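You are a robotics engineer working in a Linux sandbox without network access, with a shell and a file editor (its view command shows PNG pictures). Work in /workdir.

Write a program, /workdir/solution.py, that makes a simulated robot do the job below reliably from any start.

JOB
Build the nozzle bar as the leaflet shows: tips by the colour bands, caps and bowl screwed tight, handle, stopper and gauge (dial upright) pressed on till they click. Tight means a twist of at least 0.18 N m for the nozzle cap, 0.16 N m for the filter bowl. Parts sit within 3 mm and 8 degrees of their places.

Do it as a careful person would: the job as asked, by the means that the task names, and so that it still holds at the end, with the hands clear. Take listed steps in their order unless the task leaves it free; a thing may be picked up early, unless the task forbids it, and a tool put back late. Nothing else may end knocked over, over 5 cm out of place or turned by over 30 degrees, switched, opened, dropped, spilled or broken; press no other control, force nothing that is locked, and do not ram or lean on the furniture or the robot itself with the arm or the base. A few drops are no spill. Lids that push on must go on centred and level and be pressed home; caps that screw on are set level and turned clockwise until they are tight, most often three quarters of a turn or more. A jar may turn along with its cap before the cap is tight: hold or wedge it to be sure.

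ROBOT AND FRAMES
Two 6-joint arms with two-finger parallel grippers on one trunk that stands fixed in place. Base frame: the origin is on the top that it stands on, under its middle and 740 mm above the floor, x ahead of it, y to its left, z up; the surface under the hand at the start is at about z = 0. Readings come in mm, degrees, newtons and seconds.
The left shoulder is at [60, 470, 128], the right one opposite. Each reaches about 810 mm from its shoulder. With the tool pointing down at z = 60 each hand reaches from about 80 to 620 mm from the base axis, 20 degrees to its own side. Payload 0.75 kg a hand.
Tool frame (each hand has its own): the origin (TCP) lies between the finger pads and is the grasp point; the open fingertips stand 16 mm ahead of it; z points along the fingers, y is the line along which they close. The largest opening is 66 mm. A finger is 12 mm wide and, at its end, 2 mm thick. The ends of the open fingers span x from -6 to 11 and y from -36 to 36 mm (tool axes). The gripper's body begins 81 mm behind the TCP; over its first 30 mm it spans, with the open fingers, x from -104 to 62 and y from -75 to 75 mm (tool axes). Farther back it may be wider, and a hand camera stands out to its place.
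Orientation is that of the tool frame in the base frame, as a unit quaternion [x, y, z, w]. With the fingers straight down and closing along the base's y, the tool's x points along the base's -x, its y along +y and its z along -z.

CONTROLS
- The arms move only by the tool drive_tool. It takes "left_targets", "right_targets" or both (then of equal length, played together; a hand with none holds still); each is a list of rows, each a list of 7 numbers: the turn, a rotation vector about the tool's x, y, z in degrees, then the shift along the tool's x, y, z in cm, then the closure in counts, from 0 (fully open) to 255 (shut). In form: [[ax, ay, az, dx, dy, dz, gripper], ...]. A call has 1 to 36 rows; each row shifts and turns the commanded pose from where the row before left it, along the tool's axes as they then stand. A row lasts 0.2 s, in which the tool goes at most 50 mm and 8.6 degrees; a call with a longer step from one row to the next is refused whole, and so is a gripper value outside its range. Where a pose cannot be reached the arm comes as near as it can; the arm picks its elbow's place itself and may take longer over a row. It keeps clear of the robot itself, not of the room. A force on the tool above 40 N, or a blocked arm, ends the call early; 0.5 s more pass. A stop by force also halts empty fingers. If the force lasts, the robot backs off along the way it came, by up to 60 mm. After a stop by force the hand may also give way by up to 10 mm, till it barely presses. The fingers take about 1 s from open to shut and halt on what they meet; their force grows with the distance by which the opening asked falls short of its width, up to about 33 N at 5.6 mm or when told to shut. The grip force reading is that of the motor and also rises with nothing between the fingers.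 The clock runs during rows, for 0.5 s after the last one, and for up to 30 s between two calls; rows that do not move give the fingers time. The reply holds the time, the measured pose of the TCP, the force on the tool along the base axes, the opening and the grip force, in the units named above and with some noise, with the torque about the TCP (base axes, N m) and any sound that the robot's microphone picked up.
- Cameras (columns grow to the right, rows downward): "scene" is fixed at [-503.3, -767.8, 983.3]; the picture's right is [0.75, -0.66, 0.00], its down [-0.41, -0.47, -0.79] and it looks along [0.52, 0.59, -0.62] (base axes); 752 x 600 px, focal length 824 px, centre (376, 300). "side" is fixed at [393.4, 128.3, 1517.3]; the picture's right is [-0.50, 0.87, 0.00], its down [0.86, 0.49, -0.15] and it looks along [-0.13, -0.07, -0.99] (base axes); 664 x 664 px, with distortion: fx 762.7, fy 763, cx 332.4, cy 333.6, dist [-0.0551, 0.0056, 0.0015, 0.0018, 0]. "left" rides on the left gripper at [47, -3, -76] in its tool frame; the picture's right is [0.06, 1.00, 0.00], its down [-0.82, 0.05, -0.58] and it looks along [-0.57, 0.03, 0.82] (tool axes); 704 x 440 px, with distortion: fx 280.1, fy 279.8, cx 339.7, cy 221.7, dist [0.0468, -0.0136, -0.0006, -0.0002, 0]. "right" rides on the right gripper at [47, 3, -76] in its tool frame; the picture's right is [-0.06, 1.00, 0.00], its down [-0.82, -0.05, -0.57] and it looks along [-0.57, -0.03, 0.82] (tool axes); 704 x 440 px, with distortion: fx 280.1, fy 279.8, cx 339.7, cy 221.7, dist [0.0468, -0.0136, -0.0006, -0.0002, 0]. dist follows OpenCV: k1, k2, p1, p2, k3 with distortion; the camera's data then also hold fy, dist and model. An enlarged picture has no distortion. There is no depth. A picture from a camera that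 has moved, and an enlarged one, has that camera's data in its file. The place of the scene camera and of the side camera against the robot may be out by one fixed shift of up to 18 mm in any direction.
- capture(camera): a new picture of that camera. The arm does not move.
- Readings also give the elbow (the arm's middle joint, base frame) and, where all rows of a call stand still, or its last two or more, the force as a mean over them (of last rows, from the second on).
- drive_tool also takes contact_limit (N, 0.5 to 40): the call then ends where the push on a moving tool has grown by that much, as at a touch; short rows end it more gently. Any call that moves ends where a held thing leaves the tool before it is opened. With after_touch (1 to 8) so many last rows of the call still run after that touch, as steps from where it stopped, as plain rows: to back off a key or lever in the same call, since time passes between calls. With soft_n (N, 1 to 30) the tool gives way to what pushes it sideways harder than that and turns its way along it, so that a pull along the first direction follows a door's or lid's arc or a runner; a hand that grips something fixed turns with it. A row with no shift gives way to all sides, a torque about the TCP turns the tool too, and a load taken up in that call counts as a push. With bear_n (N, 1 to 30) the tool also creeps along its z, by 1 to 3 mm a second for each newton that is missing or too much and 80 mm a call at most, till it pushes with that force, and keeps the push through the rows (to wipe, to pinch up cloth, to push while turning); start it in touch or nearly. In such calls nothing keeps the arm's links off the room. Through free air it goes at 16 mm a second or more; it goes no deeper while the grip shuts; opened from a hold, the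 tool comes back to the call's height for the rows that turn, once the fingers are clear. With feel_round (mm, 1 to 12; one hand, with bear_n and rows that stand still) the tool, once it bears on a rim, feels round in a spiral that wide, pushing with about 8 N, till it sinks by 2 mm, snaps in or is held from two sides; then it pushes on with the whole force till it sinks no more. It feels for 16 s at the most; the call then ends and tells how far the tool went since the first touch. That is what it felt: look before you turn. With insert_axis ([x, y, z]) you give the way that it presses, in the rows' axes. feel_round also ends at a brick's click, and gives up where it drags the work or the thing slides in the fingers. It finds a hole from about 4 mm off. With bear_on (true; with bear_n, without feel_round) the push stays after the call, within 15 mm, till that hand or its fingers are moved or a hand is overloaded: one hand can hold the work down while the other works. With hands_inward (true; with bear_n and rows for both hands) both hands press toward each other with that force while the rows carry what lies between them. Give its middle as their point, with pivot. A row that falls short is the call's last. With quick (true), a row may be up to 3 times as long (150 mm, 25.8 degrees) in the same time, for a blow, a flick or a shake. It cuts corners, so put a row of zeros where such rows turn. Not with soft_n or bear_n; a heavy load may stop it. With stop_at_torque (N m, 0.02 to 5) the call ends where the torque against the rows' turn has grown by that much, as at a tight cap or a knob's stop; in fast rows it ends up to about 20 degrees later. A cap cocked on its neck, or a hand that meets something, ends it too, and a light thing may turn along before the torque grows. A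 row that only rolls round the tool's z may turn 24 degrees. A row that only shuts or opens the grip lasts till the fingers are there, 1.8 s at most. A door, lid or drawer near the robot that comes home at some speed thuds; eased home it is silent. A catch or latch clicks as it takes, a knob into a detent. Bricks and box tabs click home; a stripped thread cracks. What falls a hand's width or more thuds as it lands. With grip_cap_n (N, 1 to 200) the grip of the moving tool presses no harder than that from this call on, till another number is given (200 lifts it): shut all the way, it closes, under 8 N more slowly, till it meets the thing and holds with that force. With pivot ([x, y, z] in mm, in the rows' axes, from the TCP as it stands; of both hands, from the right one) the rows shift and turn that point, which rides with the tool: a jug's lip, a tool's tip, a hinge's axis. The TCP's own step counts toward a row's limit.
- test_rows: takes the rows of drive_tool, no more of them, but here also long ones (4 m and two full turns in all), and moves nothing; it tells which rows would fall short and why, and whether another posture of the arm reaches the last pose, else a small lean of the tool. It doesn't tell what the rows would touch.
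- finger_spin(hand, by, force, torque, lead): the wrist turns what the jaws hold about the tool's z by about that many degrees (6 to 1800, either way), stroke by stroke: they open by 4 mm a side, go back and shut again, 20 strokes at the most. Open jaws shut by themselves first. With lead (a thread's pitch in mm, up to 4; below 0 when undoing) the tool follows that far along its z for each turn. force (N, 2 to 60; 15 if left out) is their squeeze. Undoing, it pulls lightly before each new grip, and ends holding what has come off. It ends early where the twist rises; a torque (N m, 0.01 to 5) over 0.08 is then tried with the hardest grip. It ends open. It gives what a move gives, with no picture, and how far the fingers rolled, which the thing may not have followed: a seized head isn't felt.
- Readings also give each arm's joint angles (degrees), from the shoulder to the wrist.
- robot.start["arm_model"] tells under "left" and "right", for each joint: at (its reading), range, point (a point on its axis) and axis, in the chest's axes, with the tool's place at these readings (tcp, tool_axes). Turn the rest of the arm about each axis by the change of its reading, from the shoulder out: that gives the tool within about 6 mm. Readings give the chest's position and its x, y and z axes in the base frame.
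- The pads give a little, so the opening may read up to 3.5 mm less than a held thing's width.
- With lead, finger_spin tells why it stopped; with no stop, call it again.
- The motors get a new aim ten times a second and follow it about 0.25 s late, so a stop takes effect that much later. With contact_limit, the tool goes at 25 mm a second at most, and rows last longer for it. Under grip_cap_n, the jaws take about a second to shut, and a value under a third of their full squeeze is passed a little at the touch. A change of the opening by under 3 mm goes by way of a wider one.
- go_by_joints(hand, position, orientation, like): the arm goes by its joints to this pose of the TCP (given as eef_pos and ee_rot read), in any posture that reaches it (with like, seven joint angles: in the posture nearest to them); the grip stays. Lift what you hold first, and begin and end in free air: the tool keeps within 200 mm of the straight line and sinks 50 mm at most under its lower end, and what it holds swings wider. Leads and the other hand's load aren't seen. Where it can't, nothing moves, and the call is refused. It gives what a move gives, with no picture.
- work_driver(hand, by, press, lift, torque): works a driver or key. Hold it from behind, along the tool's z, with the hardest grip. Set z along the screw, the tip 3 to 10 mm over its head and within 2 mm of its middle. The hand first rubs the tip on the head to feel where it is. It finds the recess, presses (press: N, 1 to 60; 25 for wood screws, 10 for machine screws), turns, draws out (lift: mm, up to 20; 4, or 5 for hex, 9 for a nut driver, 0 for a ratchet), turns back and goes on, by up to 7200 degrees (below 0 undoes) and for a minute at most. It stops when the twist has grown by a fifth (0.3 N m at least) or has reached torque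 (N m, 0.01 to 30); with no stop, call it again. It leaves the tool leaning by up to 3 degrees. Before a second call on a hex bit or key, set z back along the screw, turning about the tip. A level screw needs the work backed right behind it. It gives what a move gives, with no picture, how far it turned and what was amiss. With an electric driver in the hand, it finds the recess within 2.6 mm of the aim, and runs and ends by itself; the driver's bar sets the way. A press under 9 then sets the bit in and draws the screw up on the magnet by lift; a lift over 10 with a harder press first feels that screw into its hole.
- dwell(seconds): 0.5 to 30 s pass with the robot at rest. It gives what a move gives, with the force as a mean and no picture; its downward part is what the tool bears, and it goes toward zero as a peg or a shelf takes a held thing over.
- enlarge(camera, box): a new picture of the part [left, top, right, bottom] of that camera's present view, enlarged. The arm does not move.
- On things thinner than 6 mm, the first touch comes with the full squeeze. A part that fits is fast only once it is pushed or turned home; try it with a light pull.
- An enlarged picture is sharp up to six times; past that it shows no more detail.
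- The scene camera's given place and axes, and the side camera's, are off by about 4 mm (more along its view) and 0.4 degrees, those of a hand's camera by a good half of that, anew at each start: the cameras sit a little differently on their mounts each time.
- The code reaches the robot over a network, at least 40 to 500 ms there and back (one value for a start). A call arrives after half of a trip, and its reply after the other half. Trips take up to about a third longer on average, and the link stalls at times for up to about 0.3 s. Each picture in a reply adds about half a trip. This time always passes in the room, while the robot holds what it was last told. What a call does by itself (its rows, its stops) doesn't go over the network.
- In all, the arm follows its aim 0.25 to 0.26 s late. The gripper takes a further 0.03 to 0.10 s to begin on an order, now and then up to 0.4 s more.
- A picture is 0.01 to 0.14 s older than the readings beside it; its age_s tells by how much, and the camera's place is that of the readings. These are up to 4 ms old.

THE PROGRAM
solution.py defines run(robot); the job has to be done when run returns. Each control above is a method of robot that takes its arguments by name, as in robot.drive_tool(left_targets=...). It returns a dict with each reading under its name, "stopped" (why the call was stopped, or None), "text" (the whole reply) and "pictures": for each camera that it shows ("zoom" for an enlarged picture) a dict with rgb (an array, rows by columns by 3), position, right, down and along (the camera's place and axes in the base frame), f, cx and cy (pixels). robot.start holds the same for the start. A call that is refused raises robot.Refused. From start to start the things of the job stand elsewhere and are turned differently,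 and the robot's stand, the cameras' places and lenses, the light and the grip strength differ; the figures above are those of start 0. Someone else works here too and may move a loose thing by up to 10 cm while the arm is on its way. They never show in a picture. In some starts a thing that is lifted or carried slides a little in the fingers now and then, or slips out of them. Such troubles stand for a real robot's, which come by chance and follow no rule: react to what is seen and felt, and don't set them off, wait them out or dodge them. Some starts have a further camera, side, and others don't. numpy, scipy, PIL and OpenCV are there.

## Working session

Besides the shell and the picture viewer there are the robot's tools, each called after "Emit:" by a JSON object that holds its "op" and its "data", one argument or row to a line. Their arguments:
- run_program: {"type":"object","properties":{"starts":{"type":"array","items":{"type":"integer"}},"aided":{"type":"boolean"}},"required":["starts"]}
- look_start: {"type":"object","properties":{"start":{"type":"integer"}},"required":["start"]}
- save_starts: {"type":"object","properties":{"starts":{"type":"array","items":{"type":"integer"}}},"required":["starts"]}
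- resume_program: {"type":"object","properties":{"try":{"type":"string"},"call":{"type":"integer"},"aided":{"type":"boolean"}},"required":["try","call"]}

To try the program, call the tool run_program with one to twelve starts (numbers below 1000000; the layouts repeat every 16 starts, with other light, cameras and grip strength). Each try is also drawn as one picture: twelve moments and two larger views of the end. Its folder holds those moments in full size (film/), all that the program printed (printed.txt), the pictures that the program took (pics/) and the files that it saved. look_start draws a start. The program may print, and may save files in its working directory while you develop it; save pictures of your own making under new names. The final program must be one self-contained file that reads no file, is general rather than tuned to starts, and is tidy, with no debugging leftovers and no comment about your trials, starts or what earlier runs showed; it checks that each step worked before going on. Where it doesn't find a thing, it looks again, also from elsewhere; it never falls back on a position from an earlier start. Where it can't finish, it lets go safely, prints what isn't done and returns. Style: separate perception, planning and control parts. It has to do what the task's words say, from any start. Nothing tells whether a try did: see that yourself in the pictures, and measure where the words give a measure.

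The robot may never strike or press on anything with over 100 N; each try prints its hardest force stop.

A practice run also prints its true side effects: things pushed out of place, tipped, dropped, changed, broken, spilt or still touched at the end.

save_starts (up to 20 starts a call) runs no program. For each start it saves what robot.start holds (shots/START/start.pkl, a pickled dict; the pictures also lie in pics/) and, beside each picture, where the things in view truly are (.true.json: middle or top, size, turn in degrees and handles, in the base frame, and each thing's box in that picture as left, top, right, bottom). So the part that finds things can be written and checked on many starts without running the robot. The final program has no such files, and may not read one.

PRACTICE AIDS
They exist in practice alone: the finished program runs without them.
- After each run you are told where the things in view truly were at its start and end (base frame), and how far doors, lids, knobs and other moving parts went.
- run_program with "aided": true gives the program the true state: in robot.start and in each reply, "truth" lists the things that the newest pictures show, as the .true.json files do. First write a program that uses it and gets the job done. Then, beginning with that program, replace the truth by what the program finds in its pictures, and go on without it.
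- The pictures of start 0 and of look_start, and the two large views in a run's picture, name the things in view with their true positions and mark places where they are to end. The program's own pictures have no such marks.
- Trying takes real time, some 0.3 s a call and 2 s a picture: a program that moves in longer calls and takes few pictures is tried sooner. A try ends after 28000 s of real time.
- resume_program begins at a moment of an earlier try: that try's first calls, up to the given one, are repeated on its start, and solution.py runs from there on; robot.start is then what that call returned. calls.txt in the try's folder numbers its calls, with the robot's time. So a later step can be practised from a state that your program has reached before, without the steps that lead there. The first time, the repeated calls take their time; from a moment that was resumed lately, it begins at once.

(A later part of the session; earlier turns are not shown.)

```bash
cd /workdir; cat src/55_parts* src/57_world* src/60_linkage*
```

```text
# ======================================================================================
# Perception: the loose parts
# ======================================================================================

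SPOTTED_PAINTS = sorted({kind.paint for kind in KINDS})


def blobs(view, known):
    """Patches of a part's paint and size that the known solids don't explain: kinds and pixel."""
    stride = 2 if view.size[0] > 500 else 1
    tones = tone(view.rgb[::stride, ::stride])
    maps = np.array([paint_map(tones, paint) for paint in (*SPOTTED_PAINTS, "table", "grey")])
    labels = np.where(maps.max(0) > 0.4, maps.argmax(0), -1)
    pixels = np.stack(np.meshgrid(*(np.arange(0, size, 2 * stride) for size in view.size)), -1)
    _, _, behind, which = (a.reshape(*pixels.shape[:2], -1)[..., 0]
                           for a in view.cast(known, view.rays(pixels).reshape(-1, 3)))
    on_rack = np.isin(which, [number for number, (solid, _) in enumerate(known) if solid in RACK])
    for number, paint in enumerate(SPOTTED_PAINTS):
        hidden = (cv2.dilate(np.uint8((which >= 0) & ~on_rack), np.ones((3, 3)))
                  | cv2.dilate(np.uint8(behind == PAINT[paint]), np.ones((5, 5))))
        hidden = cv2.resize(hidden, labels.shape[::-1], interpolation=cv2.INTER_NEAREST)
        mask = cv2.morphologyEx(np.uint8((labels == number) & (hidden == 0)), cv2.MORPH_CLOSE, np.ones((3, 3)))
        _, _, stats, middles = cv2.connectedComponentsWithStats(mask)
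        kinds = [kind for kind in KINDS if kind.paint == paint]
        for count, pixel in zip(stats[1:, cv2.CC_STAT_AREA], middles[1:] * stride):
            point = view.ground(pixel, 15)
            area = count * (stride / view.scale(point)) ** 2
            on_table = TABLE_XS[0] < point[0] < TABLE_XS[1] and TABLE_YS[0] < point[1] < TABLE_YS[1]
            if (on_table and view.looks_down_on(point) and view.scale(point) > 0.5 and count > 5
                    and 0.1 * kinds[0].width ** 2 < area < 7 * max(kind.reach for kind in kinds) ** 2):
                yield kinds, pixel


class Patch:
    """A square of a view about a point: for each paint, how much better than the known solids it
    explains each cell."""
    CELLS = 24

    def __init__(self, view, point, half, known):
        self.view, self.step = view, half / self.CELLS * view.scale(point)
        offsets = np.arange(-self.CELLS, self.CELLS + 1) * self.step
        pixels = view.pixels(point) + np.stack(np.meshgrid(offsets, offsets), -1)
        self.rays, self.shape = view.rays(pixels).reshape(-1, 3), pixels.shape[:2]
        depth, _, behind, _ = view.cast(known, self.rays)
        tones = tone(view.colours(pixels))
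        like = np.array([paint_map(tones, paint) for paint in PAINTS], np.float32)
        self.clear = view.holds(pixels) & (depth.reshape(self.shape) > np.linalg.norm(point - view.eye) - 8)
        self.gains = (like - np.take_along_axis(like, behind.reshape(1, *self.shape), 0)) * self.clear

    def paints(self, part):
        _, _, paint, which = cast(part.solids, self.view.eye, self.rays)
        return np.where(which >= 0, paint, -1).reshape(self.shape)

    def gain(self, part):
        """By how many cells a part explains the patch better, and that as a share of its own cells."""
        paints = self.paints(part)
        cells = paints >= 0
        gain = np.take_along_axis(self.gains, paints[None], 0)[0][cells].sum()
        return gain, gain / max((cells & self.clear).sum(), 0.6 * cells.sum(), 1)

    def spill(self, part):
        """The share of the cells round a part that show its paint too."""
        cells = np.uint8(self.paints(part) >= 0)
        width = 1 + 2 * int(np.ceil(2 / self.step))
        inner, outer = (cv2.dilate(cells, np.ones((size, size))) for size in (width, width + 4))
        ring = (outer > inner) & self.clear
        return (self.gains[PAINT[part.kind.paint]][ring] > 0.3).sum() / (ring.sum() + 1)

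    def slide(self, part, reach):
        """Slides a part along the table to where it explains the patch best; tells its gain there."""
        paints = self.paints(part)
        total = sum(cv2.filter2D(self.gains[paint], -1, np.float32(paints == paint), borderType=cv2.BORDER_CONSTANT)
                    for paint in np.unique(paints[paints >= 0])) + np.zeros(self.shape)
        offsets = np.stack(np.meshgrid(*[np.arange(-self.CELLS, self.CELLS + 1)] * 2), -1) * self.step
        total[np.linalg.norm(offsets, axis=2) > reach * self.view.scale(part.middle)] = -np.inf
        best = np.unravel_index(total.argmax(), self.shape)
        middle = self.view.ground(self.view.pixels(part.middle) + offsets[best], part.middle[2])
        part.pose = frame(middle - part.middle) @ part.pose
        return total[best]


def resting_poses(kind):
    for tilt_deg in kind.tilts:
        count = 1 if tilt_deg % 180 == 0 else 16
        turns = np.arange(12) * np.pi / 12 if kind is HANDLE and count == 1 else np.arange(count) * 2 * np.pi / count
        yield from (kind.resting(tilt_deg, turn) for turn in turns)


def stands(part):
    return tilt(part.pose) < 12 * DEG


def refit(view, part, others, shift=2.5):
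    """Fits a resting part's edges; one that doesn't stand may lean on something."""
    level = abs(part.pose[2, 2]) > np.cos(12 * DEG)
    covariance = (spread_at(part.pose, frame(part.middle), (shift, shift, 2), (0.8, 0.8, 3 * shift)) if level
                  else spread_at(part.pose, frame(part.middle), (shift, shift, 2.5), (5, 5, 3 * shift)))
    return fit(view, part.kind.solids, part.pose, covariance, others, slack=part.kind.slack)


def beside_rack(rack, point):
    return RACK[0].distance(carry(inverse(rack), [(*point[:2], 5)]))[0]


def recognise(view, pixel, kinds, known, rack, closely=False):
    """The part, of one of these kinds and resting in any way, that a view shows near a pixel."""
    choices, apart = (9, 20 * DEG) if closely else (2, 40 * DEG)
    reach = max(kind.reach for kind in kinds)
    patch = Patch(view, view.ground(pixel, 15), 2 * reach + 8, known)
    guesses = []
    for kind in kinds:
        for pose in resting_poses(kind):
            for floor in (0, kind.pocket if pose[2, 2] > 0.9 else RACK_TOP):
                height = carry(pose, kind.middle)[2] + floor
                point = view.ground(pixel, height)
                if floor == 0 or beside_rack(rack, point) < reach:
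                    part = Part(kind, frame((*point[:2], floor)) @ pose, np.linalg.norm(point - view.eye))
                    gain = patch.slide(part, reach + 6)
                    if (beside_rack(rack, part.middle) < -2) == (floor > 0):
                        guesses.append((gain * (1.1 if stands(part) else 1), part))
    guesses.sort(key=lambda guess: -guess[0])
    tried, matches = [], []
    for gain, part in guesses:
        alike = any(other.kind is part.kind and angle_between(other.pose[:3, 2], part.pose[:3, 2]) < apart
                    and (part.kind is not HANDLE or abs(other.pose[:3, 1] @ part.pose[:3, 1]) > np.cos(apart))
                    for other in tried)
        if alike or len(tried) == choices or gain <= max(0.6 * guesses[0][0], 0):
            continue
        tried.append(part)
        found = refit(view, part, known)
        if closely:
            middle = carry(found.pose, part.kind.middle)
            back = view.ground(view.pixels(middle), part.middle[2]) - middle
            found = refit(view, Part(part.kind, frame(back) @ found.pose), known)
        part = Part(part.kind, found.pose, part.seen_from)
        gain, share = patch.gain(part)
        least_score = 0.15 if share > (0.45 if closely else 0.6) else 0.27
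        if share > 0.2 and found.score > least_score and found.count >= 20 and patch.spill(part) < 0.2:
            matches.append((gain / guesses[0][0], (found.score - 0.25) * found.count + (5 if closely else 12) * stands(part),
                            found.count, part))
    count = np.mean([match[2] for match in matches]) if matches else 1
    return max(matches, key=lambda match: match[0] + match[1] / count, default=[None])[-1]


def pocket_is_filled(view, rack, known):
    """Whether the stopper, which is as white as the rack, covers its pocket; None if that isn't seen."""
    middle = rack @ frame((0, STOPPER_POCKET_Y, RACK_TOP))
    hole, rim = carry(middle, grid((-3, 0, 3), (-3, 0, 3), [0])), carry(middle, grid((-18, 18), (-15, 0, 15), [0]))
    pixels = view.pixels(hole)
    depths = view.cast(known, view.rays(pixels))[0] - np.linalg.norm(hole - view.eye, axis=1)
    if not (view.holds(pixels, 15).all() and view.looks_down_on(hole[0])
            and depths.min() > -3 and view.scale(hole[0]) > 0.75):
        return None
    inside, outside = (tone(view.colours(view.pixels(points)[None]))[0] for points in (hole, rim))
    if np.abs(inside[:, 1:]).max() > 0.2:
        return None
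    return bool(np.quantile(inside[:, 0], 0.2) > np.quantile(outside[:, 0], 0.7) - 0.45)


def is_gone(view, part, known):
    """Whether a view shows just the table and the known solids about where a part should be."""
    if not (view.holds(view.pixels(part.middle), 20) and view.looks_down_on(part.middle)
            and view.scale(part.middle) > 0.6):
        return False
    doubt = 0.03 * np.linalg.norm(part.middle - view.eye)
    patch = Patch(view, part.middle, part.kind.reach + doubt + 4, known)
    cells = patch.paints(part) >= 0
    return bool((patch.clear & cells).sum() > 0.8 * cells.sum()
                and patch.slide(Part(part.kind, part.pose), doubt) < -0.35 * cells.sum())


def dial_turn(view, pose):
    """How far about the gauge's axis the top of the dial's print lies from the pose's x, if it is legible."""
    angles = np.arange(360) * DEG
    if angle_between(pose[:3, 2], view.eye - carry(pose, GAUGE.height * EZ)) > 70 * DEG:
        return None

    def ring(radii):
        points = np.stack([np.outer(radii, np.cos(angles)), np.outer(radii, np.sin(angles)),
                           np.full((len(radii), 360), GAUGE.height)], -1)
        return tone(view.colours(view.pixels(carry(pose, points)))).mean(0)

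    def smooth(values, width):
        return cv2.GaussianBlur(np.tile(values, 3)[None], (0, 0), width)[0, 360:720]

    redness = smooth(ring(np.linspace(4, 8.5, 8))[:, 1], 4)
    if redness.max() - np.median(redness) < 0.08:
        return None
    turn = angles[redness.argmax()] - 135 * DEG
    light = ring(np.linspace(16.3, 18.2, 4))[:, 0]
    ticks = ((smooth(light, 6) - light) * np.exp(16j * angles)).sum()
    return turn + np.clip(wrap(np.angle(ticks) / 16 - turn, 22.5 * DEG), -6 * DEG, 6 * DEG)


def read_dial(view, part):
    """Turns a gauge's pose about its axis so that its x points to the top of the dial's print."""
    turn = dial_turn(view, part.pose) if part.kind is GAUGE else None
    if turn is not None:
        part.pose, part.dial_read = part.pose @ frame(R=rot(EZ * turn)), True


def is_turned_right(part, bar):
    """Whether a gauge's print is upright from the bar's front, or a handle's wings lie along the bar."""
    turn, turns = heading((inverse(bar) @ part.pose)[:3, 0]), part.kind.turns
    return not turns or part.turn_known and abs(wrap(turn, 2 * np.pi / turns)) < 4 * DEG


class World:
    """What is known of the table: the fixed things, the parts in the bar and the loose parts."""

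    def __init__(self):
        self.base = np.eye(4)
        self.bar = self.bands = self.bar_model = self.rack = self.leaflet = None
        self.fitted, self.loose, self.mirages = [], [], []

    # ----- the fixed things

    def spot_bar(self, views):
        self.bar = spot_bar(views)
        self.read_bands(views)

    def read_bands(self, views):
        self.bands = band_colours(views, self.bar)
        self.bar_model = bar_solids(self.bands)

    def spot_furniture(self, views):
        views = [view.without(placed(self.bar_model, self.bar)) for view in views]
        self.leaflet = spot_leaflet(views)
        rack = spot_rack([view.without(placed(LEAFLET, self.leaflet)) for view in views])
        self.rack = rack @ frame(R=rot(EZ * np.pi * (rack[:3, 1] @ self.bar[:3, 1] < 0)))

    def fit_furniture(self, views):
        self.read_bands(views)
        self.spot_furniture(views)
        bar = placed(self.bar_model, self.bar)
        self.rack = fit_level(views, RACK, self.rack, 8, 1.5, bar)
        self.leaflet = fit_level(views, LEAFLET, self.leaflet, 15, 4, bar)

    def follow_rack(self, view):
        """Keeps up with the rack, which may get pushed along with what stands in it."""
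        others = [entry for entry in self.solids() if entry[0] not in RACK]
        if len(Outline(view, RACK, self.rack, others, 5, 0.2).points) > 120:
            found = fit_about(view, RACK, self.rack, spread((6, 6, 1.5), (0.3, 0.3, 1.5)), 20, others)
            level = frame((*found.pose[:2, 3], 0), rot(EZ * heading(found.pose[:3, 0])))
            if found.score > 0.42 and np.linalg.norm(change(self.rack, level) * (1, 1, 0, 0, 0, 200)) > 4:
                for part in self.loose:
                    if beside_rack(self.rack, part.middle) < 0:
                        part.pose = level @ inverse(self.rack) @ part.pose
                self.rack = level

    @property
    def furniture(self):
        return [entry for solids, pose in ((ROBOT, self.base), (RACK, self.rack), (LEAFLET, self.leaflet))
                if pose is not None for entry in placed(solids, pose)]

    def solids(self, without=None, loose=True):
        parts = self.fitted + (self.loose if loose else [])
        return (self.furniture + placed(self.bar_model, self.bar)
                + [entry for part in parts if part is not without for entry in part.solids])

    def fit_bar(self, view, covariance, others=(), guess=None):
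        parts = [entry for part in self.fitted + self.loose for entry in part.solids]
        return fit(view, self.bar_model, self.bar if guess is None else guess, covariance,
                   self.furniture + parts + list(others))

    def under_bar(self, point):
        x, y, z = carry(inverse(self.bar), point)
        return abs(x) < BEAM_HALF and BEAM_YS[0] < y < BEAM_YS[1] and z < BEAM_FOOT - 4

    # ----- the parts

    def forget(self, part):
        self.loose = [other for other in self.loose if other is not part]
        self.fitted = [other for other in self.fitted if other is not part]

    def is_plausible(self, part):
        """Whether a loose part can be where it seems: within reach, not inside a fixed thing, and
        not where a close look has twice shown none."""
        fixed = [entry for entry in self.solids(loose=False) if entry[0] not in RACK]
        points = np.vstack([carry(part.pose, part.kind.corners), part.middle])
        return (min(np.linalg.norm(part.middle - carry(self.base, foot)) for foot in ARM_FEET) < 760
                and distance_to(fixed, points).min() > -7
                and sum(other.kind is part.kind and np.linalg.norm(other.middle - part.middle) < 40
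                        for other in self.mirages) < 2)

    def note(self, part):
        """Adds a loose part, unless a nearer camera has seen one in that place."""
        rivals = [other for other in self.loose
                  if np.linalg.norm(other.middle - part.middle) < 0.5 * (other.kind.width + part.kind.width)]
        if all(other.seen_from > part.seen_from for other in rivals):
            self.loose = [other for other in self.loose if other not in rivals] + [part]

    def in_pocket(self, part):
        return part.kind is STOPPER and np.linalg.norm(change(self.rack @ STOPPER_POCKET, part.pose)[:3]) < 8

    def take_stock(self, view):
        """Brings the list of loose parts up to date with a view."""
        self.follow_rack(view)
        fixed = self.solids(loose=False)
        self.loose = [part for part in self.loose if not is_gone(view, part, fixed)]
        filled = pocket_is_filled(view, self.rack, fixed)
        if filled is not None:
            self.loose = [part for part in self.loose if not self.in_pocket(part)]
            self.loose += [Part(STOPPER, self.rack @ STOPPER_POCKET, 0)] if filled else []
        for kinds, pixel in blobs(view, fixed):
            if not any(part.kind in kinds and part.seen_from < np.linalg.norm(part.middle - view.eye) + 20
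                       and np.linalg.norm(view.ground(pixel, part.middle[2]) - part.middle)
                       < part.kind.reach + 0.025 * np.linalg.norm(part.middle - view.eye)
                       for part in self.loose):
                others = [entry for part in self.loose if part.kind not in kinds for entry in part.solids]
                part = recognise(view, pixel, kinds, fixed + others, self.rack)
                if part and self.is_plausible(part):
                    self.note(part)


# ======================================================================================
# Planning: an arm's kinematics
# ======================================================================================

JOINT_RANGE = np.array([(-170, 170), (-100, 66), (21, 172), (-170, 170), (12, 122), (-170, 170)]) * DEG
UPPER_ARM, FOREARM, HAND, ELBOW_BEND = 305.85, 300.0, 199.75, 11.227 * DEG


class Linkage:
    """Six joints: waist, shoulder, elbow, forearm roll, wrist and tool roll."""

    def __init__(self, shoulder, mirrored):
        self.shoulder = np.array(shoulder, float)
        self.signs = np.array([-1, 1, 1, -1, 1, -1]) if mirrored else np.ones(6)

    def frames(self, angles):
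        """A point on each joint's axis, that axis, and the tool's pose."""
        waist, shoulder, elbow, twist, wrist, roll = angles * self.signs
        plane = rot(EZ * waist)
        bend = self.shoulder + plane @ rot(EY * (shoulder + ELBOW_BEND))[:, 2] * UPPER_ARM
        fore = plane @ rot(EY * (shoulder + elbow)) @ rot(EZ * twist)
        centre = bend + fore[:, 2] * FOREARM
        R = fore @ rot(EY * wrist) @ rot(EZ * roll)
        points = np.array([self.shoulder, self.shoulder, bend, centre, centre, centre])
        axes = np.array([EZ, plane[:, 1], plane[:, 1], fore[:, 2], fore[:, 1], R[:, 2]])
        return points, axes * self.signs[:, None], frame(centre + R[:, 2] * HAND, R)

    def pose(self, angles):
        return self.frames(angles)[2]

    def jacobian(self, angles):
        """The small change of the tool's pose, in its own axes, for each joint."""
        points, axes, T = self.frames(angles)
        return np.c_[np.cross(axes, T[:3, 3] - points) @ T[:3, :3], axes @ T[:3, :3]].T

    def friction(self, angles):
        """How far each joint trails its command; the shoulder does so the more, the farther it reaches."""
        lever = np.linalg.norm((self.frames(angles)[0][2:4].mean(0) - self.shoulder)[:2])
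        return np.array([0.24, 0.13 + lever / 660, 0.4, 0.15, 0.09, 0.12]) * DEG

    def meets_itself(self, angles):
        """Whether the gripper's body comes too near the shoulder."""
        body = carry(self.pose(angles), [(0, y, -97) for y in (-30, 0, 30)])
        return np.linalg.norm(body - self.shoulder + 14 * EZ, axis=1).min() < 143

    def angles(self, T):
        """The angles for a pose of the tool, elbow up; out of reach, those of the stretched arm."""
        way = T[:3, 3] - T[:3, 2] * HAND - self.shoulder
        out, span = np.hypot(*way[:2]), np.linalg.norm(way)
        cosine = (UPPER_ARM ** 2 + span ** 2 - FOREARM ** 2) / (2 * UPPER_ARM * span)
        upper = np.arctan2(out, way[2]) - np.arccos(np.clip(cosine, -1, 1))
        fore = np.arctan2(out - UPPER_ARM * np.sin(upper), way[2] - UPPER_ARM * np.cos(upper))
        M = (rot(EZ * heading(way)) @ rot(EY * fore)).T @ T[:3, :3]
        return self.signs * [heading(way), upper - ELBOW_BEND, fore - upper + ELBOW_BEND, heading(M[:, 2]),
                             np.arccos(np.clip(M[2, 2], -1, 1)), np.arctan2(M[2, 1], -M[2, 0])]


def within_range(angles, spare=0):
    return bool(((angles >= JOINT_RANGE[:, 0] + spare) & (angles <= JOINT_RANGE[:, 1] - spare)).all())
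```

```bash
cd /workdir; cat src/65_planner*
```

```text
# ======================================================================================
# Planning: grasps, places and routes
# ======================================================================================

PITCHES = np.array([0, 2, 4, 6, 9, 13, 18, 24, 31, 38, 45, 52]) * DEG
TURNS = np.arange(24) * 15 * DEG
DETOUR_COST = 7.0
RUN_UP = 6.0
CARRY_HEIGHTS = (75, 105, 135, 180, 240)

# Balls (x, y, z, radius) that cover the gripper's body, its camera and the wrist.
BODY_BALLS = np.array([*[(x, y, -97, 19) for x in (-18, 18) for y in (-60, -30, 0, 30, 60)],
                       *[(x, y, -98, 19) for x in (-88, -62, -40, 46) for y in (-14, 14)],
                       (55, 0, -92, 24), (-78, 0, -118, 28), (48, 0, -120, 26),
                       (0, 0, -135, 44), (0, 0, -170, 42), (0, 0, -200, 44)], float)


@functools.lru_cache(maxsize=64)
def empty_hand(opening):
    """Balls in the tool's axes that cover the hand."""
    sections = np.array([(z, *xs, *ys) for z, xs, ys in FINGER_BULK])[::-1]
    levels = [[np.interp(z, sections[:, 0], column) for column in sections.T] for z in np.linspace(8, -64, 8)]
    points = [(x, side * (opening / 2 + y), z) for z, x0, x1, *ys in [(PAD_END, *PAD_XS, 0, 2), *levels]
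              for x in np.linspace(x0, x1, 4) for y in ys for side in (-1, 1)]
    return np.vstack([np.c_[points, np.zeros(len(points))], BODY_BALLS])


def loaded_hand(opening, load):
    """The same with a part in the fingers; its pose is in the tool's axes."""
    return np.vstack([empty_hand(opening), np.pad(carry(load.pose, load.kind.corners), ((0, 0), (0, 1)))])


class Obstacles:
    def __init__(self, scene):
        self.solids, self.scene = scene, [(solid, inverse(T)) for solid, T in scene]
        self.middles = np.array([carry(T, solid.middle) for solid, T in scene])
        self.reaches = np.array([solid.reach for solid, _ in scene])

    def gap(self, points, radii, enough=30.0):
        """The least gap between balls and these solids or the table."""
        least = min(enough, (points[:, 2] - radii).min())
        near = cdist(self.middles, points) - self.reaches[:, None] - radii < least
        for number in np.flatnonzero(near.any(1)):
            solid, T = self.scene[number]
            least = min(least, (solid.distance(carry(T, points[near[number]])) - radii[near[number]]).min())
        return least

    def hand_gap(self, tool, balls, enough=30.0):
        return self.gap(carry(tool, balls[:, :3]), balls[:, 3], enough)

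    def arm_gap(self, arm, angles, balls):
        joints, _, tool = arm.linkage.frames(angles + arm.offsets)
        forearm = carry(arm.base, np.linspace(joints[2], joints[3], 7)[:-1])
        return min(self.hand_gap(arm.base @ tool, balls), self.gap(forearm, np.full(6, 40.0)))


def outward(arm, point):
    return unit((point - carry(arm.base, arm.linkage.shoulder)) * (1, 1, 0))


def near_robot(arms, point):
    """By how much a point on the table lies within the ring round the trunk or a pedestal in which the
    controller may hold a hand back."""
    return max(0, *(ring - np.linalg.norm((point - carry(arm.base, middle))[:2])
                    for arm in arms for middle, ring in ((arm.linkage.shoulder, 190), ((0, 0, 0), 150))))


def within_reach(arm, tool):
    """The pose, leaned about its origin as little as brings it within the arm's reach; or None."""
    hinge = np.cross(outward(arm, tool[:3, 3]), EZ)
    for lean in sorted(np.arange(-40, 41, 2) * DEG, key=abs):
        leaned = frame(tool[:3, 3], rot(hinge * lean) @ tool[:3, :3])
        if within_range(arm.angles_for(leaned), np.array([0, 0, 3, 0, 0, 0]) * DEG):
            return leaned
    return None


def joint_cost(arm, tool):
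    """How awkward a pose is for an arm's joints; infinite if they can't take it with room to spare."""
    angles = arm.angles_for(tool)
    if not within_range(angles, np.array([5, 3, 0, 15, 4, 10]) * DEG) or arm.linkage.meets_itself(angles):
        return np.inf
    stretch = max(0, 53 * DEG - angles[2]) / (17 * DEG)
    return stretch ** 2 + 0.5 * abs(angles[3]) + 0.25 * abs(angles[5] - arm.angles[5])


def crowding(obstacles, tool, balls, ways_out):
    """How cramped a hand is at a pose and on its ways out; infinite if it doesn't fit."""
    if obstacles.hand_gap(tool, balls, 0) < -0.5:
        return np.inf
    gap = min(obstacles.hand_gap(pose, balls, 10) for pose in ways_out)
    return (10 - gap) ** 2 / 14 if gap > 0 else np.inf


def hand_axes(closing, along):
    return np.c_[np.cross(closing, along), closing, along]


def lean(hold):
    """The angle between the fingers and the way in which the held part goes on."""
    return angle_between(hold[:3, 2], -EZ)


def between_fingers(hold, kind):
    """A part's pose in the tool's axes once the fingers have centred and squared it."""
    axis = hold[:3, 2]
    by_ends = abs(axis[1]) > 0.7
    pinch = kind.middle if by_ends else kind.pinch * EZ
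    R = swing(axis, axis * ((0, 1, 0) if by_ends else (1, 0, 1))) @ hold[:3, :3]
    return frame(carry(hold, pinch) * (1, 0, 1) - R @ pinch, R)


def pinching(part, pinch, R, width, deeper):
    """The tool's pose, turned as R, with a point of a part between the pads. It is drawn back as far
    as the part's flange and the table ask; also tells how deep the point then lies in the pads."""
    tool = frame(pinch - R @ part.kind.pad + deeper * R[:, 2], R)
    ends, axis = grid(PAD_XS, (-width / 2 - 4, width / 2 + 4), [PAD_END]), part.pose[:3, 2]
    if width == part.kind.width:
        tool[:3, 3] += axis * max(part.kind.deepest - ((carry(tool, ends) - part.pose[:3, 3]) @ axis).min(), 0)
    tool[2, 3] -= min(carry(tool, ends)[:, 2].min(), 0)
    return tool, PAD_END - (pinch - tool[:3, 3]) @ R[:, 2]


def way_cost(arms, start, end):
    """A rough cost of taking a part from one point to another: high if no one arm reaches both."""
    spans = [[np.linalg.norm((point - arm.linkage.shoulder)[:2]) for point in (start, end)] for arm in arms]
    return min(DETOUR_COST, *(max(first - 550, 0) / 25 + max(last - 550, 0) / 20 for first, last in spans)
               ) + np.linalg.norm(end - start) / 500


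@dataclass
class Grasp:
    """A way to grip a part: its pose in the tool's axes, its width, and the opening to come with."""
    arm: "Arm"
    hold: np.ndarray
    width: float
    opening: float
    cost: float
    score: float = 0.0  # the best with which the held part's outline has been matched

    def tool(self, pose):
        return pose @ inverse(self.hold)


@dataclass
class Placing:
    """A pose to bring a held part to: in its socket, or else on the table."""
    pose: np.ndarray
    in_socket: bool
    cost: float


@dataclass
class Shove:
    """A way to move a part along the table: pushed by a fingertip, or pinched at its edge and dragged."""
    arm: "Arm"
    start: np.ndarray  # the tool's pose
    opening: float
    pinches: bool
    cost: float
    stroke: np.ndarray = None


def pushes(arm, corners, way):
    """Poses from which the lower one of the fingers pushes the part with these corners along a way."""
    middle = corners.mean(0)
    contact = (middle + (((corners - middle) @ way).min() - RUN_UP) * way) * (1, 1, 0) + 3 * EZ
    postures = [*itertools.product([0], (0, 15, 35), (-10, 0, 10)), *itertools.product([FULL_OPENING], (50, 55, 60), [0])]
    for (opening, pitch, bank), up in itertools.product(postures, (-1, 1)):
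        R = rot(way * bank * DEG) @ rot(np.cross(way, EZ) * pitch * DEG) @ hand_axes(up * way, -EZ)
        yield Shove(arm, frame(contact - R @ (3, -up * opening / 2, PAD_END), R), opening, False, pitch * DEG)


def drags(arm, corners, way):
    """Poses in which the pads catch the edge of the part with these corners that faces along a way."""
    for pitch, side, offset in itertools.product(PITCHES[5:], (-1, 1), np.arange(4, 30, 3)):
        R = hand_axes(side * np.cross(EZ, way), -way * np.sin(pitch) - EZ * np.cos(pitch))
        start = frame((corners.mean(0) + offset * way) * (1, 1, 0) - R @ (2, 0, PAD_END), R)
        start[2, 3] += 1.5 - carry(start, grid(PAD_XS, [0], [PAD_END]))[:, 2].min()
        x, y, z = carry(inverse(start), corners).T
        bite = np.min([x - PAD_XS[0], PAD_XS[1] - x, PAD_END - z], 0).max()
        if bite > 2.5 and np.abs(y).max() < FULL_OPENING / 2 - 2:
            yield Shove(arm, start, min(round(2 * np.abs(y).max()) + 12, FULL_OPENING), True, offset / 2 - bite)


def closing_lines(arm, part):
    """The directions along which the fingers can close on a part, with its width, a cost, and the
    point between the fingers."""
    kind, R = part.kind, part.pose[:3, :3]
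    if kind is HANDLE:
        lines = [(R @ rot(EZ * turn * DEG) @ (way * EX), kind.width, abs(turn) / 15)
                 for turn in (0, -12, 12) for way in (-1, 1)] + [(way * R[:, 1], HANDLE_SPAN, 2) for way in (-1, 1)]
    else:
        level = abs(R[2, 2]) > np.cos(12 * DEG)
        first = unit(np.cross(R[:, 2], outward(arm, part.middle) if level else EZ))
        lines = [(rot(R[:, 2] * turn) @ first, kind.width, 0) for turn in TURNS]
    lines = [(*line, carry(part.pose, kind.pinch * EZ)) for line in lines]
    if kind in TIPS.values():
        lines += [(line[0], FLANGE_WIDTH, 3, carry(part.pose, FLANGE_HEIGHT * EZ)) for line in lines]
    lines += [(way * R[:, 2], kind.height, 3, part.middle) for way in (-1, 1)]
    awkward = outward(arm, part.middle) * near_robot([arm], part.middle) / 15
    return [(line, width, cost + 4 * abs(line[2]) + abs(line @ awkward), pinch)
            for line, width, cost, pinch in lines if abs(line[2]) < 0.55]


class Planner:
    def __init__(self, world, arms):
        self.world, self.arms = world, arms
        self.failures = []  # arms and poses of the tool at which a grip or a look went wrong
        self.barred = []  # arms and poses of the tool that the controller doesn't allow
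        self.brush = 0.0  # by how much the hand may brush the things round a part that is hard to get at

    def obstacles(self, without=None):
        return Obstacles(self.world.solids(without))

    # ----- gripping

    def reaching_hand(self, opening):
        return empty_hand(opening) - (0, 0, 0, self.brush)

    def mistrust(self, arm, tool):
        def count(entries, distance):
            return sum(other is arm and np.linalg.norm(change(pose, tool) * (1, 1, 1, 50, 50, 50)) < distance
                       for other, pose in entries)

        return np.inf if count(self.barred, 10) else 6 * count(self.failures, 30)

    def grasps(self, part, obstacles, pitches=PITCHES, deeper=0):
        """For each arm and each lean of the fingers, the best ways to grip a part; cheapest first."""
        kind, found = part.kind, {}
        for arm in self.arms:
            lines = [line for line in closing_lines(arm, part) if not self.world.under_bar(line[3])]
            for (closing, width, cost, pinch), pitch in itertools.product(lines, np.unique(np.r_[-pitches, pitches])):
                along = rot(closing * pitch) @ unit(closing * closing[2] - EZ)
                tool, bite = pinching(part, pinch, hand_axes(closing, along), width, deeper)
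                hold = inverse(tool) @ part.pose
                if bite < 0.8 or kind in TIPS.values() and (lean(hold) > 100 * DEG) != (width == FLANGE_WIDTH):
                    continue
                key = (arm.hand, width, round(np.arctan2(hold[0, 2], -hold[2, 2]) / DEG),
                       round(heading(hold[1, :3]) / DEG) if kind.turns else 0)
                cost += lean(hold) / (12 * DEG) + abs(pitch) / (30 * DEG) + max(3 - bite, 0)
                cost += joint_cost(arm, tool) + self.mistrust(arm, tool)
                for spare, extra in ((15, 0), (8, 1.5)):
                    if cost + extra < (found[key].cost if key in found else np.inf):
                        opening = min(width + spare, FULL_OPENING)
                        first = lifted(tool, 8) if stands(part) else backed(tool, -8 / along[2])
                        total = cost + extra + crowding(obstacles, tool, self.reaching_hand(opening),
                                                        (first, backed(tool, 22), backed(tool, 50)))
                        if total < (found[key].cost if key in found else np.inf):
                            found[key] = Grasp(arm, hold, width, opening, total)
        return sorted(found.values(), key=lambda grasp: grasp.cost)

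    def way_out(self, grasp, part):
        """Where to take a part first that has just been gripped: straight up, unless it lies under something."""
        tool, obstacles = grasp.arm.tool, self.obstacles(part)
        balls = loaded_hand(grasp.opening, Part(part.kind, grasp.hold))
        is_free = stands(part) or obstacles.hand_gap(lifted(tool, 14), balls) > 2
        return lifted(tool, 40) if is_free else backed(tool, 55)

    def shove(self, part):
        """The best way to move a part that can't be gripped to where it has more room, or None."""
        obstacles, corners, options = self.obstacles(part), carry(part.pose, part.kind.corners), []
        lengths = np.r_[0:30:2, 30:100:6]
        for arm, way in itertools.product(self.arms, [rot(EZ * turn) @ EX for turn in TURNS]):
            gaps = np.array([obstacles.gap(corners + length * way, np.zeros(len(corners)), 0) for length in lengths])
            middles = part.middle * (1, 1, 0) + np.outer(lengths, way)
            room = np.minimum(np.min([distance_to(obstacles.solids, middles + z * EZ) for z in (8, 35)], 0), 45)
            for shove in itertools.chain(pushes(arm, corners, way), drags(arm, corners, way)):
                start, balls = shove.start, self.reaching_hand(shove.opening)
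                cost = shove.cost + joint_cost(arm, start) + self.mistrust(arm, start)
                if (cost == np.inf or obstacles.hand_gap(backed(start, 40), balls, 4) < 3
                        or obstacles.hand_gap(start, self.reaching_hand(10) if shove.pinches else balls, 1) < 0):
                    continue
                for length, gap, gain in zip(lengths, gaps, room - room[0]):
                    stroke = (length + RUN_UP * (not shove.pinches)) * way
                    if gap < gaps[0] - 3 or obstacles.hand_gap(frame(stroke) @ start, balls, 1) < 0:
                        break
                    if length >= 10:
                        options.append(replace(shove, stroke=stroke, cost=cost - gain / 2 + length / 50))
        return min(options, key=lambda option: option.cost, default=None)

    # ----- placing

    def best_turn(self, grasp, kind, pose, turns, rise, obstacles):
        """Of these turns about a part's axis, given with a cost, the best one to bring it to a pose."""
        balls, best = empty_hand(min(grasp.width + 8, FULL_OPENING)), (np.inf, None)
        for turn, extra in turns:
            turned = pose @ frame(R=rot(EZ * turn))
            tool = grasp.tool(turned)
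            cost = extra + (np.pi - tilt(tool)) / (30 * DEG)
            if cost < best[0]:
                cost += max(joint_cost(grasp.arm, tool), joint_cost(grasp.arm, lifted(tool, rise)))
            if cost < best[0]:
                cost += crowding(obstacles, lifted(tool, 2), balls,
                                 (lifted(tool, 10), lifted(tool, rise + 15), backed(tool, 35)))
            if cost < best[0]:
                best = (cost, turned)
        return best

    def free_turns(self, grasp, pose):
        """All turns about a part's axis, counted from one at which the fingers close level and across the arm."""
        across = np.cross(pose[:3, 2], outward(grasp.arm, pose[:3, 3]) if abs(pose[2, 2]) > 0.9 else EZ)
        return heading(across @ pose[:3, :3]) - heading(grasp.hold[1, :3]) + TURNS

    def seating(self, grasp, step, obstacles, turn_known=True):
        """The best way to bring a held part to its socket; a wrong way round costs another grip."""
        kind = step.kind
        pose = self.world.bar @ frame((0, step.y, step.rest))
        if lean(grasp.hold) > 75 * DEG:
            return None
        keyed = kind.turns and turn_known
        turns = [(2 * np.pi * k / kind.turns, 0) for k in range(kind.turns if keyed else 0)]
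        turns += [(turn, 5 if keyed else 0.7 * abs(np.sin(turn + heading(grasp.hold[1, :3]) - np.pi / 2)))
                  for turn in self.free_turns(grasp, pose)]
        cost, pose = self.best_turn(grasp, kind, pose, turns, step.entry + 4 - step.rest, obstacles)
        cost += max(lean(grasp.hold) / (10 * DEG) - 2, 0) ** 2
        return Placing(pose, True, cost) if cost < np.inf else None

    def direct(self, part, step, obstacles, seatings, pitches=PITCHES):
        """The cheapest grasp that takes a part straight to its socket, and the cost in all."""
        best = (np.inf, None)
        for grasp in self.grasps(part, obstacles, pitches):
            if grasp.cost < best[0]:
                key = (grasp.arm.hand, grasp.width, *np.round(grasp.hold[:3, 2 - 2 * bool(part.kind.turns):3], 2).ravel())
                if key not in seatings:
                    seatings[key] = self.seating(grasp, step, obstacles, part.turn_known)
                if seatings[key] and grasp.cost + seatings[key].cost < best[0]:
                    best = (grasp.cost + seatings[key].cost, grasp)
        return best

    def roomy_spots(self, kind, obstacles):
        """Free spots on the table: some that both arms reach, and one that is handy for each."""
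        points = grid(np.arange(110, 470, 20), np.arange(-300, 301, 20), [0])
        room = distance_to(obstacles.solids, points + 10 * EZ) - kind.reach
        spans = np.array([np.linalg.norm((points - carry(arm.base, arm.linkage.shoulder))[:, :2], axis=1)
                          for arm in self.arms])
        cramped = np.where(room > 14, np.maximum(60 - room, 0) / 12, np.inf)
        cramped += np.maximum(170 - np.linalg.norm(points, axis=1), 0) / 20
        spots = []
        for span, count in ((spans.max(0), 4), *((span, 1) for span in spans)):
            cost = cramped + ((span - 380) / 110) ** 2
            for _ in range(count):
                spots.append(points[cost.argmin()])
                cost[np.linalg.norm(points - spots[-1], axis=1) < 45] = np.inf
        return spots

    def has_room(self, grasp, kind, pose):
        """Whether a held part and the opened hand keep clear of all else at a pose on the table."""
        obstacles = self.obstacles()
        return (distance_to(obstacles.solids, carry(pose, kind.corners)).min() > 5
                and obstacles.hand_gap(lifted(grasp.tool(pose), 5), empty_hand(min(grasp.width + 8, FULL_OPENING))) > 0)

    def stopovers(self, step, obstacles):
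        """Poses on the table for a part, with what the rest of its way costs: standing ones, then leaning
        ones, from which it can go to its socket; then any that leave more room."""
        kind, seatings = step.kind, {}
        spots = self.roomy_spots(kind, obstacles)

        def poses(tilt_deg):
            turns = TURNS[::2] if tilt_deg % 180 else TURNS[:12:3] if kind is HANDLE else [0]
            return [frame(spot) @ kind.resting(tilt_deg, turn) for spot in spots for turn in turns]

        for tilt_deg, pitches in ((0, PITCHES[[0, 2, 4, 6]]), (kind.tilts[1], PITCHES[6:])):
            costs = [(self.direct(Part(kind, pose), step, obstacles, seatings, pitches)[0], pose)
                     for pose in poses(tilt_deg)]
            yield sorted((entry for entry in costs if entry[0] < np.inf), key=lambda entry: entry[0])
        yield [(3 * DETOUR_COST + tilt_deg / 5, pose) for tilt_deg in sorted(kind.tilts) for pose in poses(tilt_deg)]

    def setting_down(self, grasp, kind, stopovers, obstacles):
        """The best of these stopovers to bring a held part to."""
        best = None
        for onward, pose in stopovers:
            if best and onward + DETOUR_COST >= best.cost:
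                break
            turns = (0, np.pi) if kind is HANDLE else self.free_turns(grasp, pose)
            cost, pose = self.best_turn(grasp, kind, pose, [(turn, 0) for turn in turns], 15, obstacles)
            if cost + onward + DETOUR_COST < (best.cost if best else np.inf):
                best = Placing(pose, False, cost + onward + DETOUR_COST)
        return best

    def choose_grasp(self, part, step):
        """The grasp with which a part's way to its socket begins, or None."""
        obstacles = self.obstacles(part)
        cost, best = self.direct(part, step, obstacles, {})
        if cost > DETOUR_COST + 3:
            grasps = self.grasps(part, obstacles)
            for stopovers in self.stopovers(step, obstacles) if grasps else ():
                for grasp in grasps:
                    if stopovers and grasp.cost + DETOUR_COST + stopovers[0][0] < cost:
                        placing = self.setting_down(grasp, part.kind, stopovers, obstacles)
                        if placing and grasp.cost + placing.cost < cost:
                            cost, best = grasp.cost + placing.cost, grasp
                if best:
                    break
        return best

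    def choose_placing(self, grasp, step, turn_known, socket=True):
        """Where to take a part that is in the hand, or None."""
        obstacles = self.obstacles()
        best = self.seating(grasp, step, obstacles, turn_known) if socket else None
        if not best or best.cost > DETOUR_COST + 3:
            for stopovers in self.stopovers(step, obstacles):
                options = [best, self.setting_down(grasp, step.kind, stopovers, obstacles)]
                best = min(filter(None, options), key=lambda placing: placing.cost, default=None)
                if best:
                    break
        return best

    def stroke(self, arm, part, opening):
        """The least and the most roll of the longest stroke with which a hand can turn a part."""
        obstacles, balls, ends = self.obstacles(part), empty_hand(opening), []
        for way in (-1, 1):
            turn = 0
            while (abs(arm.roll + turn + way * 10 * DEG) < 160 * DEG
                   and obstacles.hand_gap(arm.tool @ frame(R=rot(EZ * (turn + way * 10 * DEG))), balls) > 3):
                turn += way * 10 * DEG
            ends.append(arm.roll + turn)
        length = min(ends[1] - ends[0], 150 * DEG)
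        least = np.clip(arm.roll - length / 2, ends[0], ends[1] - length)
        return least, least + length

    # ----- looking and travelling

    def vantage(self, point, distance, arms=None, away_from=None):
        """An arm and a pose from which its camera sees a point, by choice from another side; from low
        down if the point lies under the bar."""
        obstacles, balls, best = self.obstacles(), empty_hand(FULL_OPENING), (np.inf, None, None)
        scene, low = self.world.solids(loose=False), self.world.under_bar(point)
        for arm, turn, farther in itertools.product(arms or self.arms, TURNS[::2], (0, 45)):
            ways = [rot(EZ * side * DEG) @ self.world.bar[:3, 0] for side in (-30, 0, 30, 150, 180, 210)]
            for way, slant in itertools.product(*((ways, (40, 52)) if low else ([outward(arm, point)], (0, 15, 30, 45)))):
                R = rot(np.cross(way, EZ) * slant * DEG) @ rot(EZ * turn) @ np.diag([-1, 1, -1])
                tool = frame(point - R @ (20 - 0.25 * (distance + farther), 0, distance + farther), R)
                sight = point - carry(tool, arm.mount[:3, 3])
                cost = farther / 10 + joint_cost(arm, tool) + self.mistrust(arm, tool)
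                cost += 12 * abs(sight[2] / (sight @ self.world.bar[:3, 0])) if low else slant / 15
                cost += 0 if away_from is None else 6 * unit(sight) @ away_from
                if cost < best[0] and obstacles.hand_gap(tool, balls) > 24:
                    hidden = np.linalg.norm(sight) - cast(scene, point - sight, unit(sight)[None])[0][0]
                    best = min(best, (cost + 3 * (hidden > 30), arm, tool), key=lambda option: option[0])
        return best[1:]

    def route(self, arm, goal, load=None):
        """A path to a pose: up, over and down, no higher than it needs to be; or None."""
        obstacles, opening = self.obstacles(), round(arm.opening)
        balls = loaded_hand(opening, load) if load else empty_hand(opening)
        ends = (arm.tool, goal)
        bottoms = [(carry(T, balls[:, :3])[:, 2] - balls[:, 3]).min() for T in ends]
        wanted = min(obstacles.hand_gap(T, balls, 14) for T in ends) - 3
        best = (-np.inf, None)
        for height, tucked in itertools.product(CARRY_HEIGHTS, (False, True)):
            up, over = (within_reach(arm, lifted(T, max(height - bottom, 0))) for T, bottom in zip(ends, bottoms))
            if up is None or over is None:
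                continue
            corners = [arm.angles_for(up), arm.angles_for(over)]
            if tucked:
                middle = arm.pose((corners[0] + corners[1]) / 2)
                span = np.linalg.norm((middle[:3, 3] - carry(arm.base, arm.linkage.shoulder))[:2])
                middle = within_reach(arm, frame(outward(arm, middle[:3, 3]) * (330 - span)) @ middle)
                if middle is None:
                    continue
                corners.insert(1, arm.angles_for(middle))
            sweep = [angles for a, b in zip(corners, corners[1:])
                     for angles in np.linspace(a, b, int(np.abs(b - a).max() / (3 * DEG)) + 2)[1:]]
            climb, descent = arm.line(up), arm.line(goal, over)
            lowest = min((carry(arm.pose(angles), balls[:, :3])[:, 2] - balls[:, 3]).min() for angles in sweep)
            short = np.linalg.norm(change(up, over) * (1, 1, 1, 60, 60, 60)) < 30
            spare = min(min(obstacles.arm_gap(arm, angles, balls) for angles in sweep) - (wanted if short else 16),
                        min(obstacles.arm_gap(arm, angles, balls) for angles in (climb + descent)[::2]) - wanted,
                        lowest - 65)
            if spare > best[0]:
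                best = (spare, climb + sweep + descent)
            if spare >= 0:
                break
        return best[1] if best[0] > -10 else None
```

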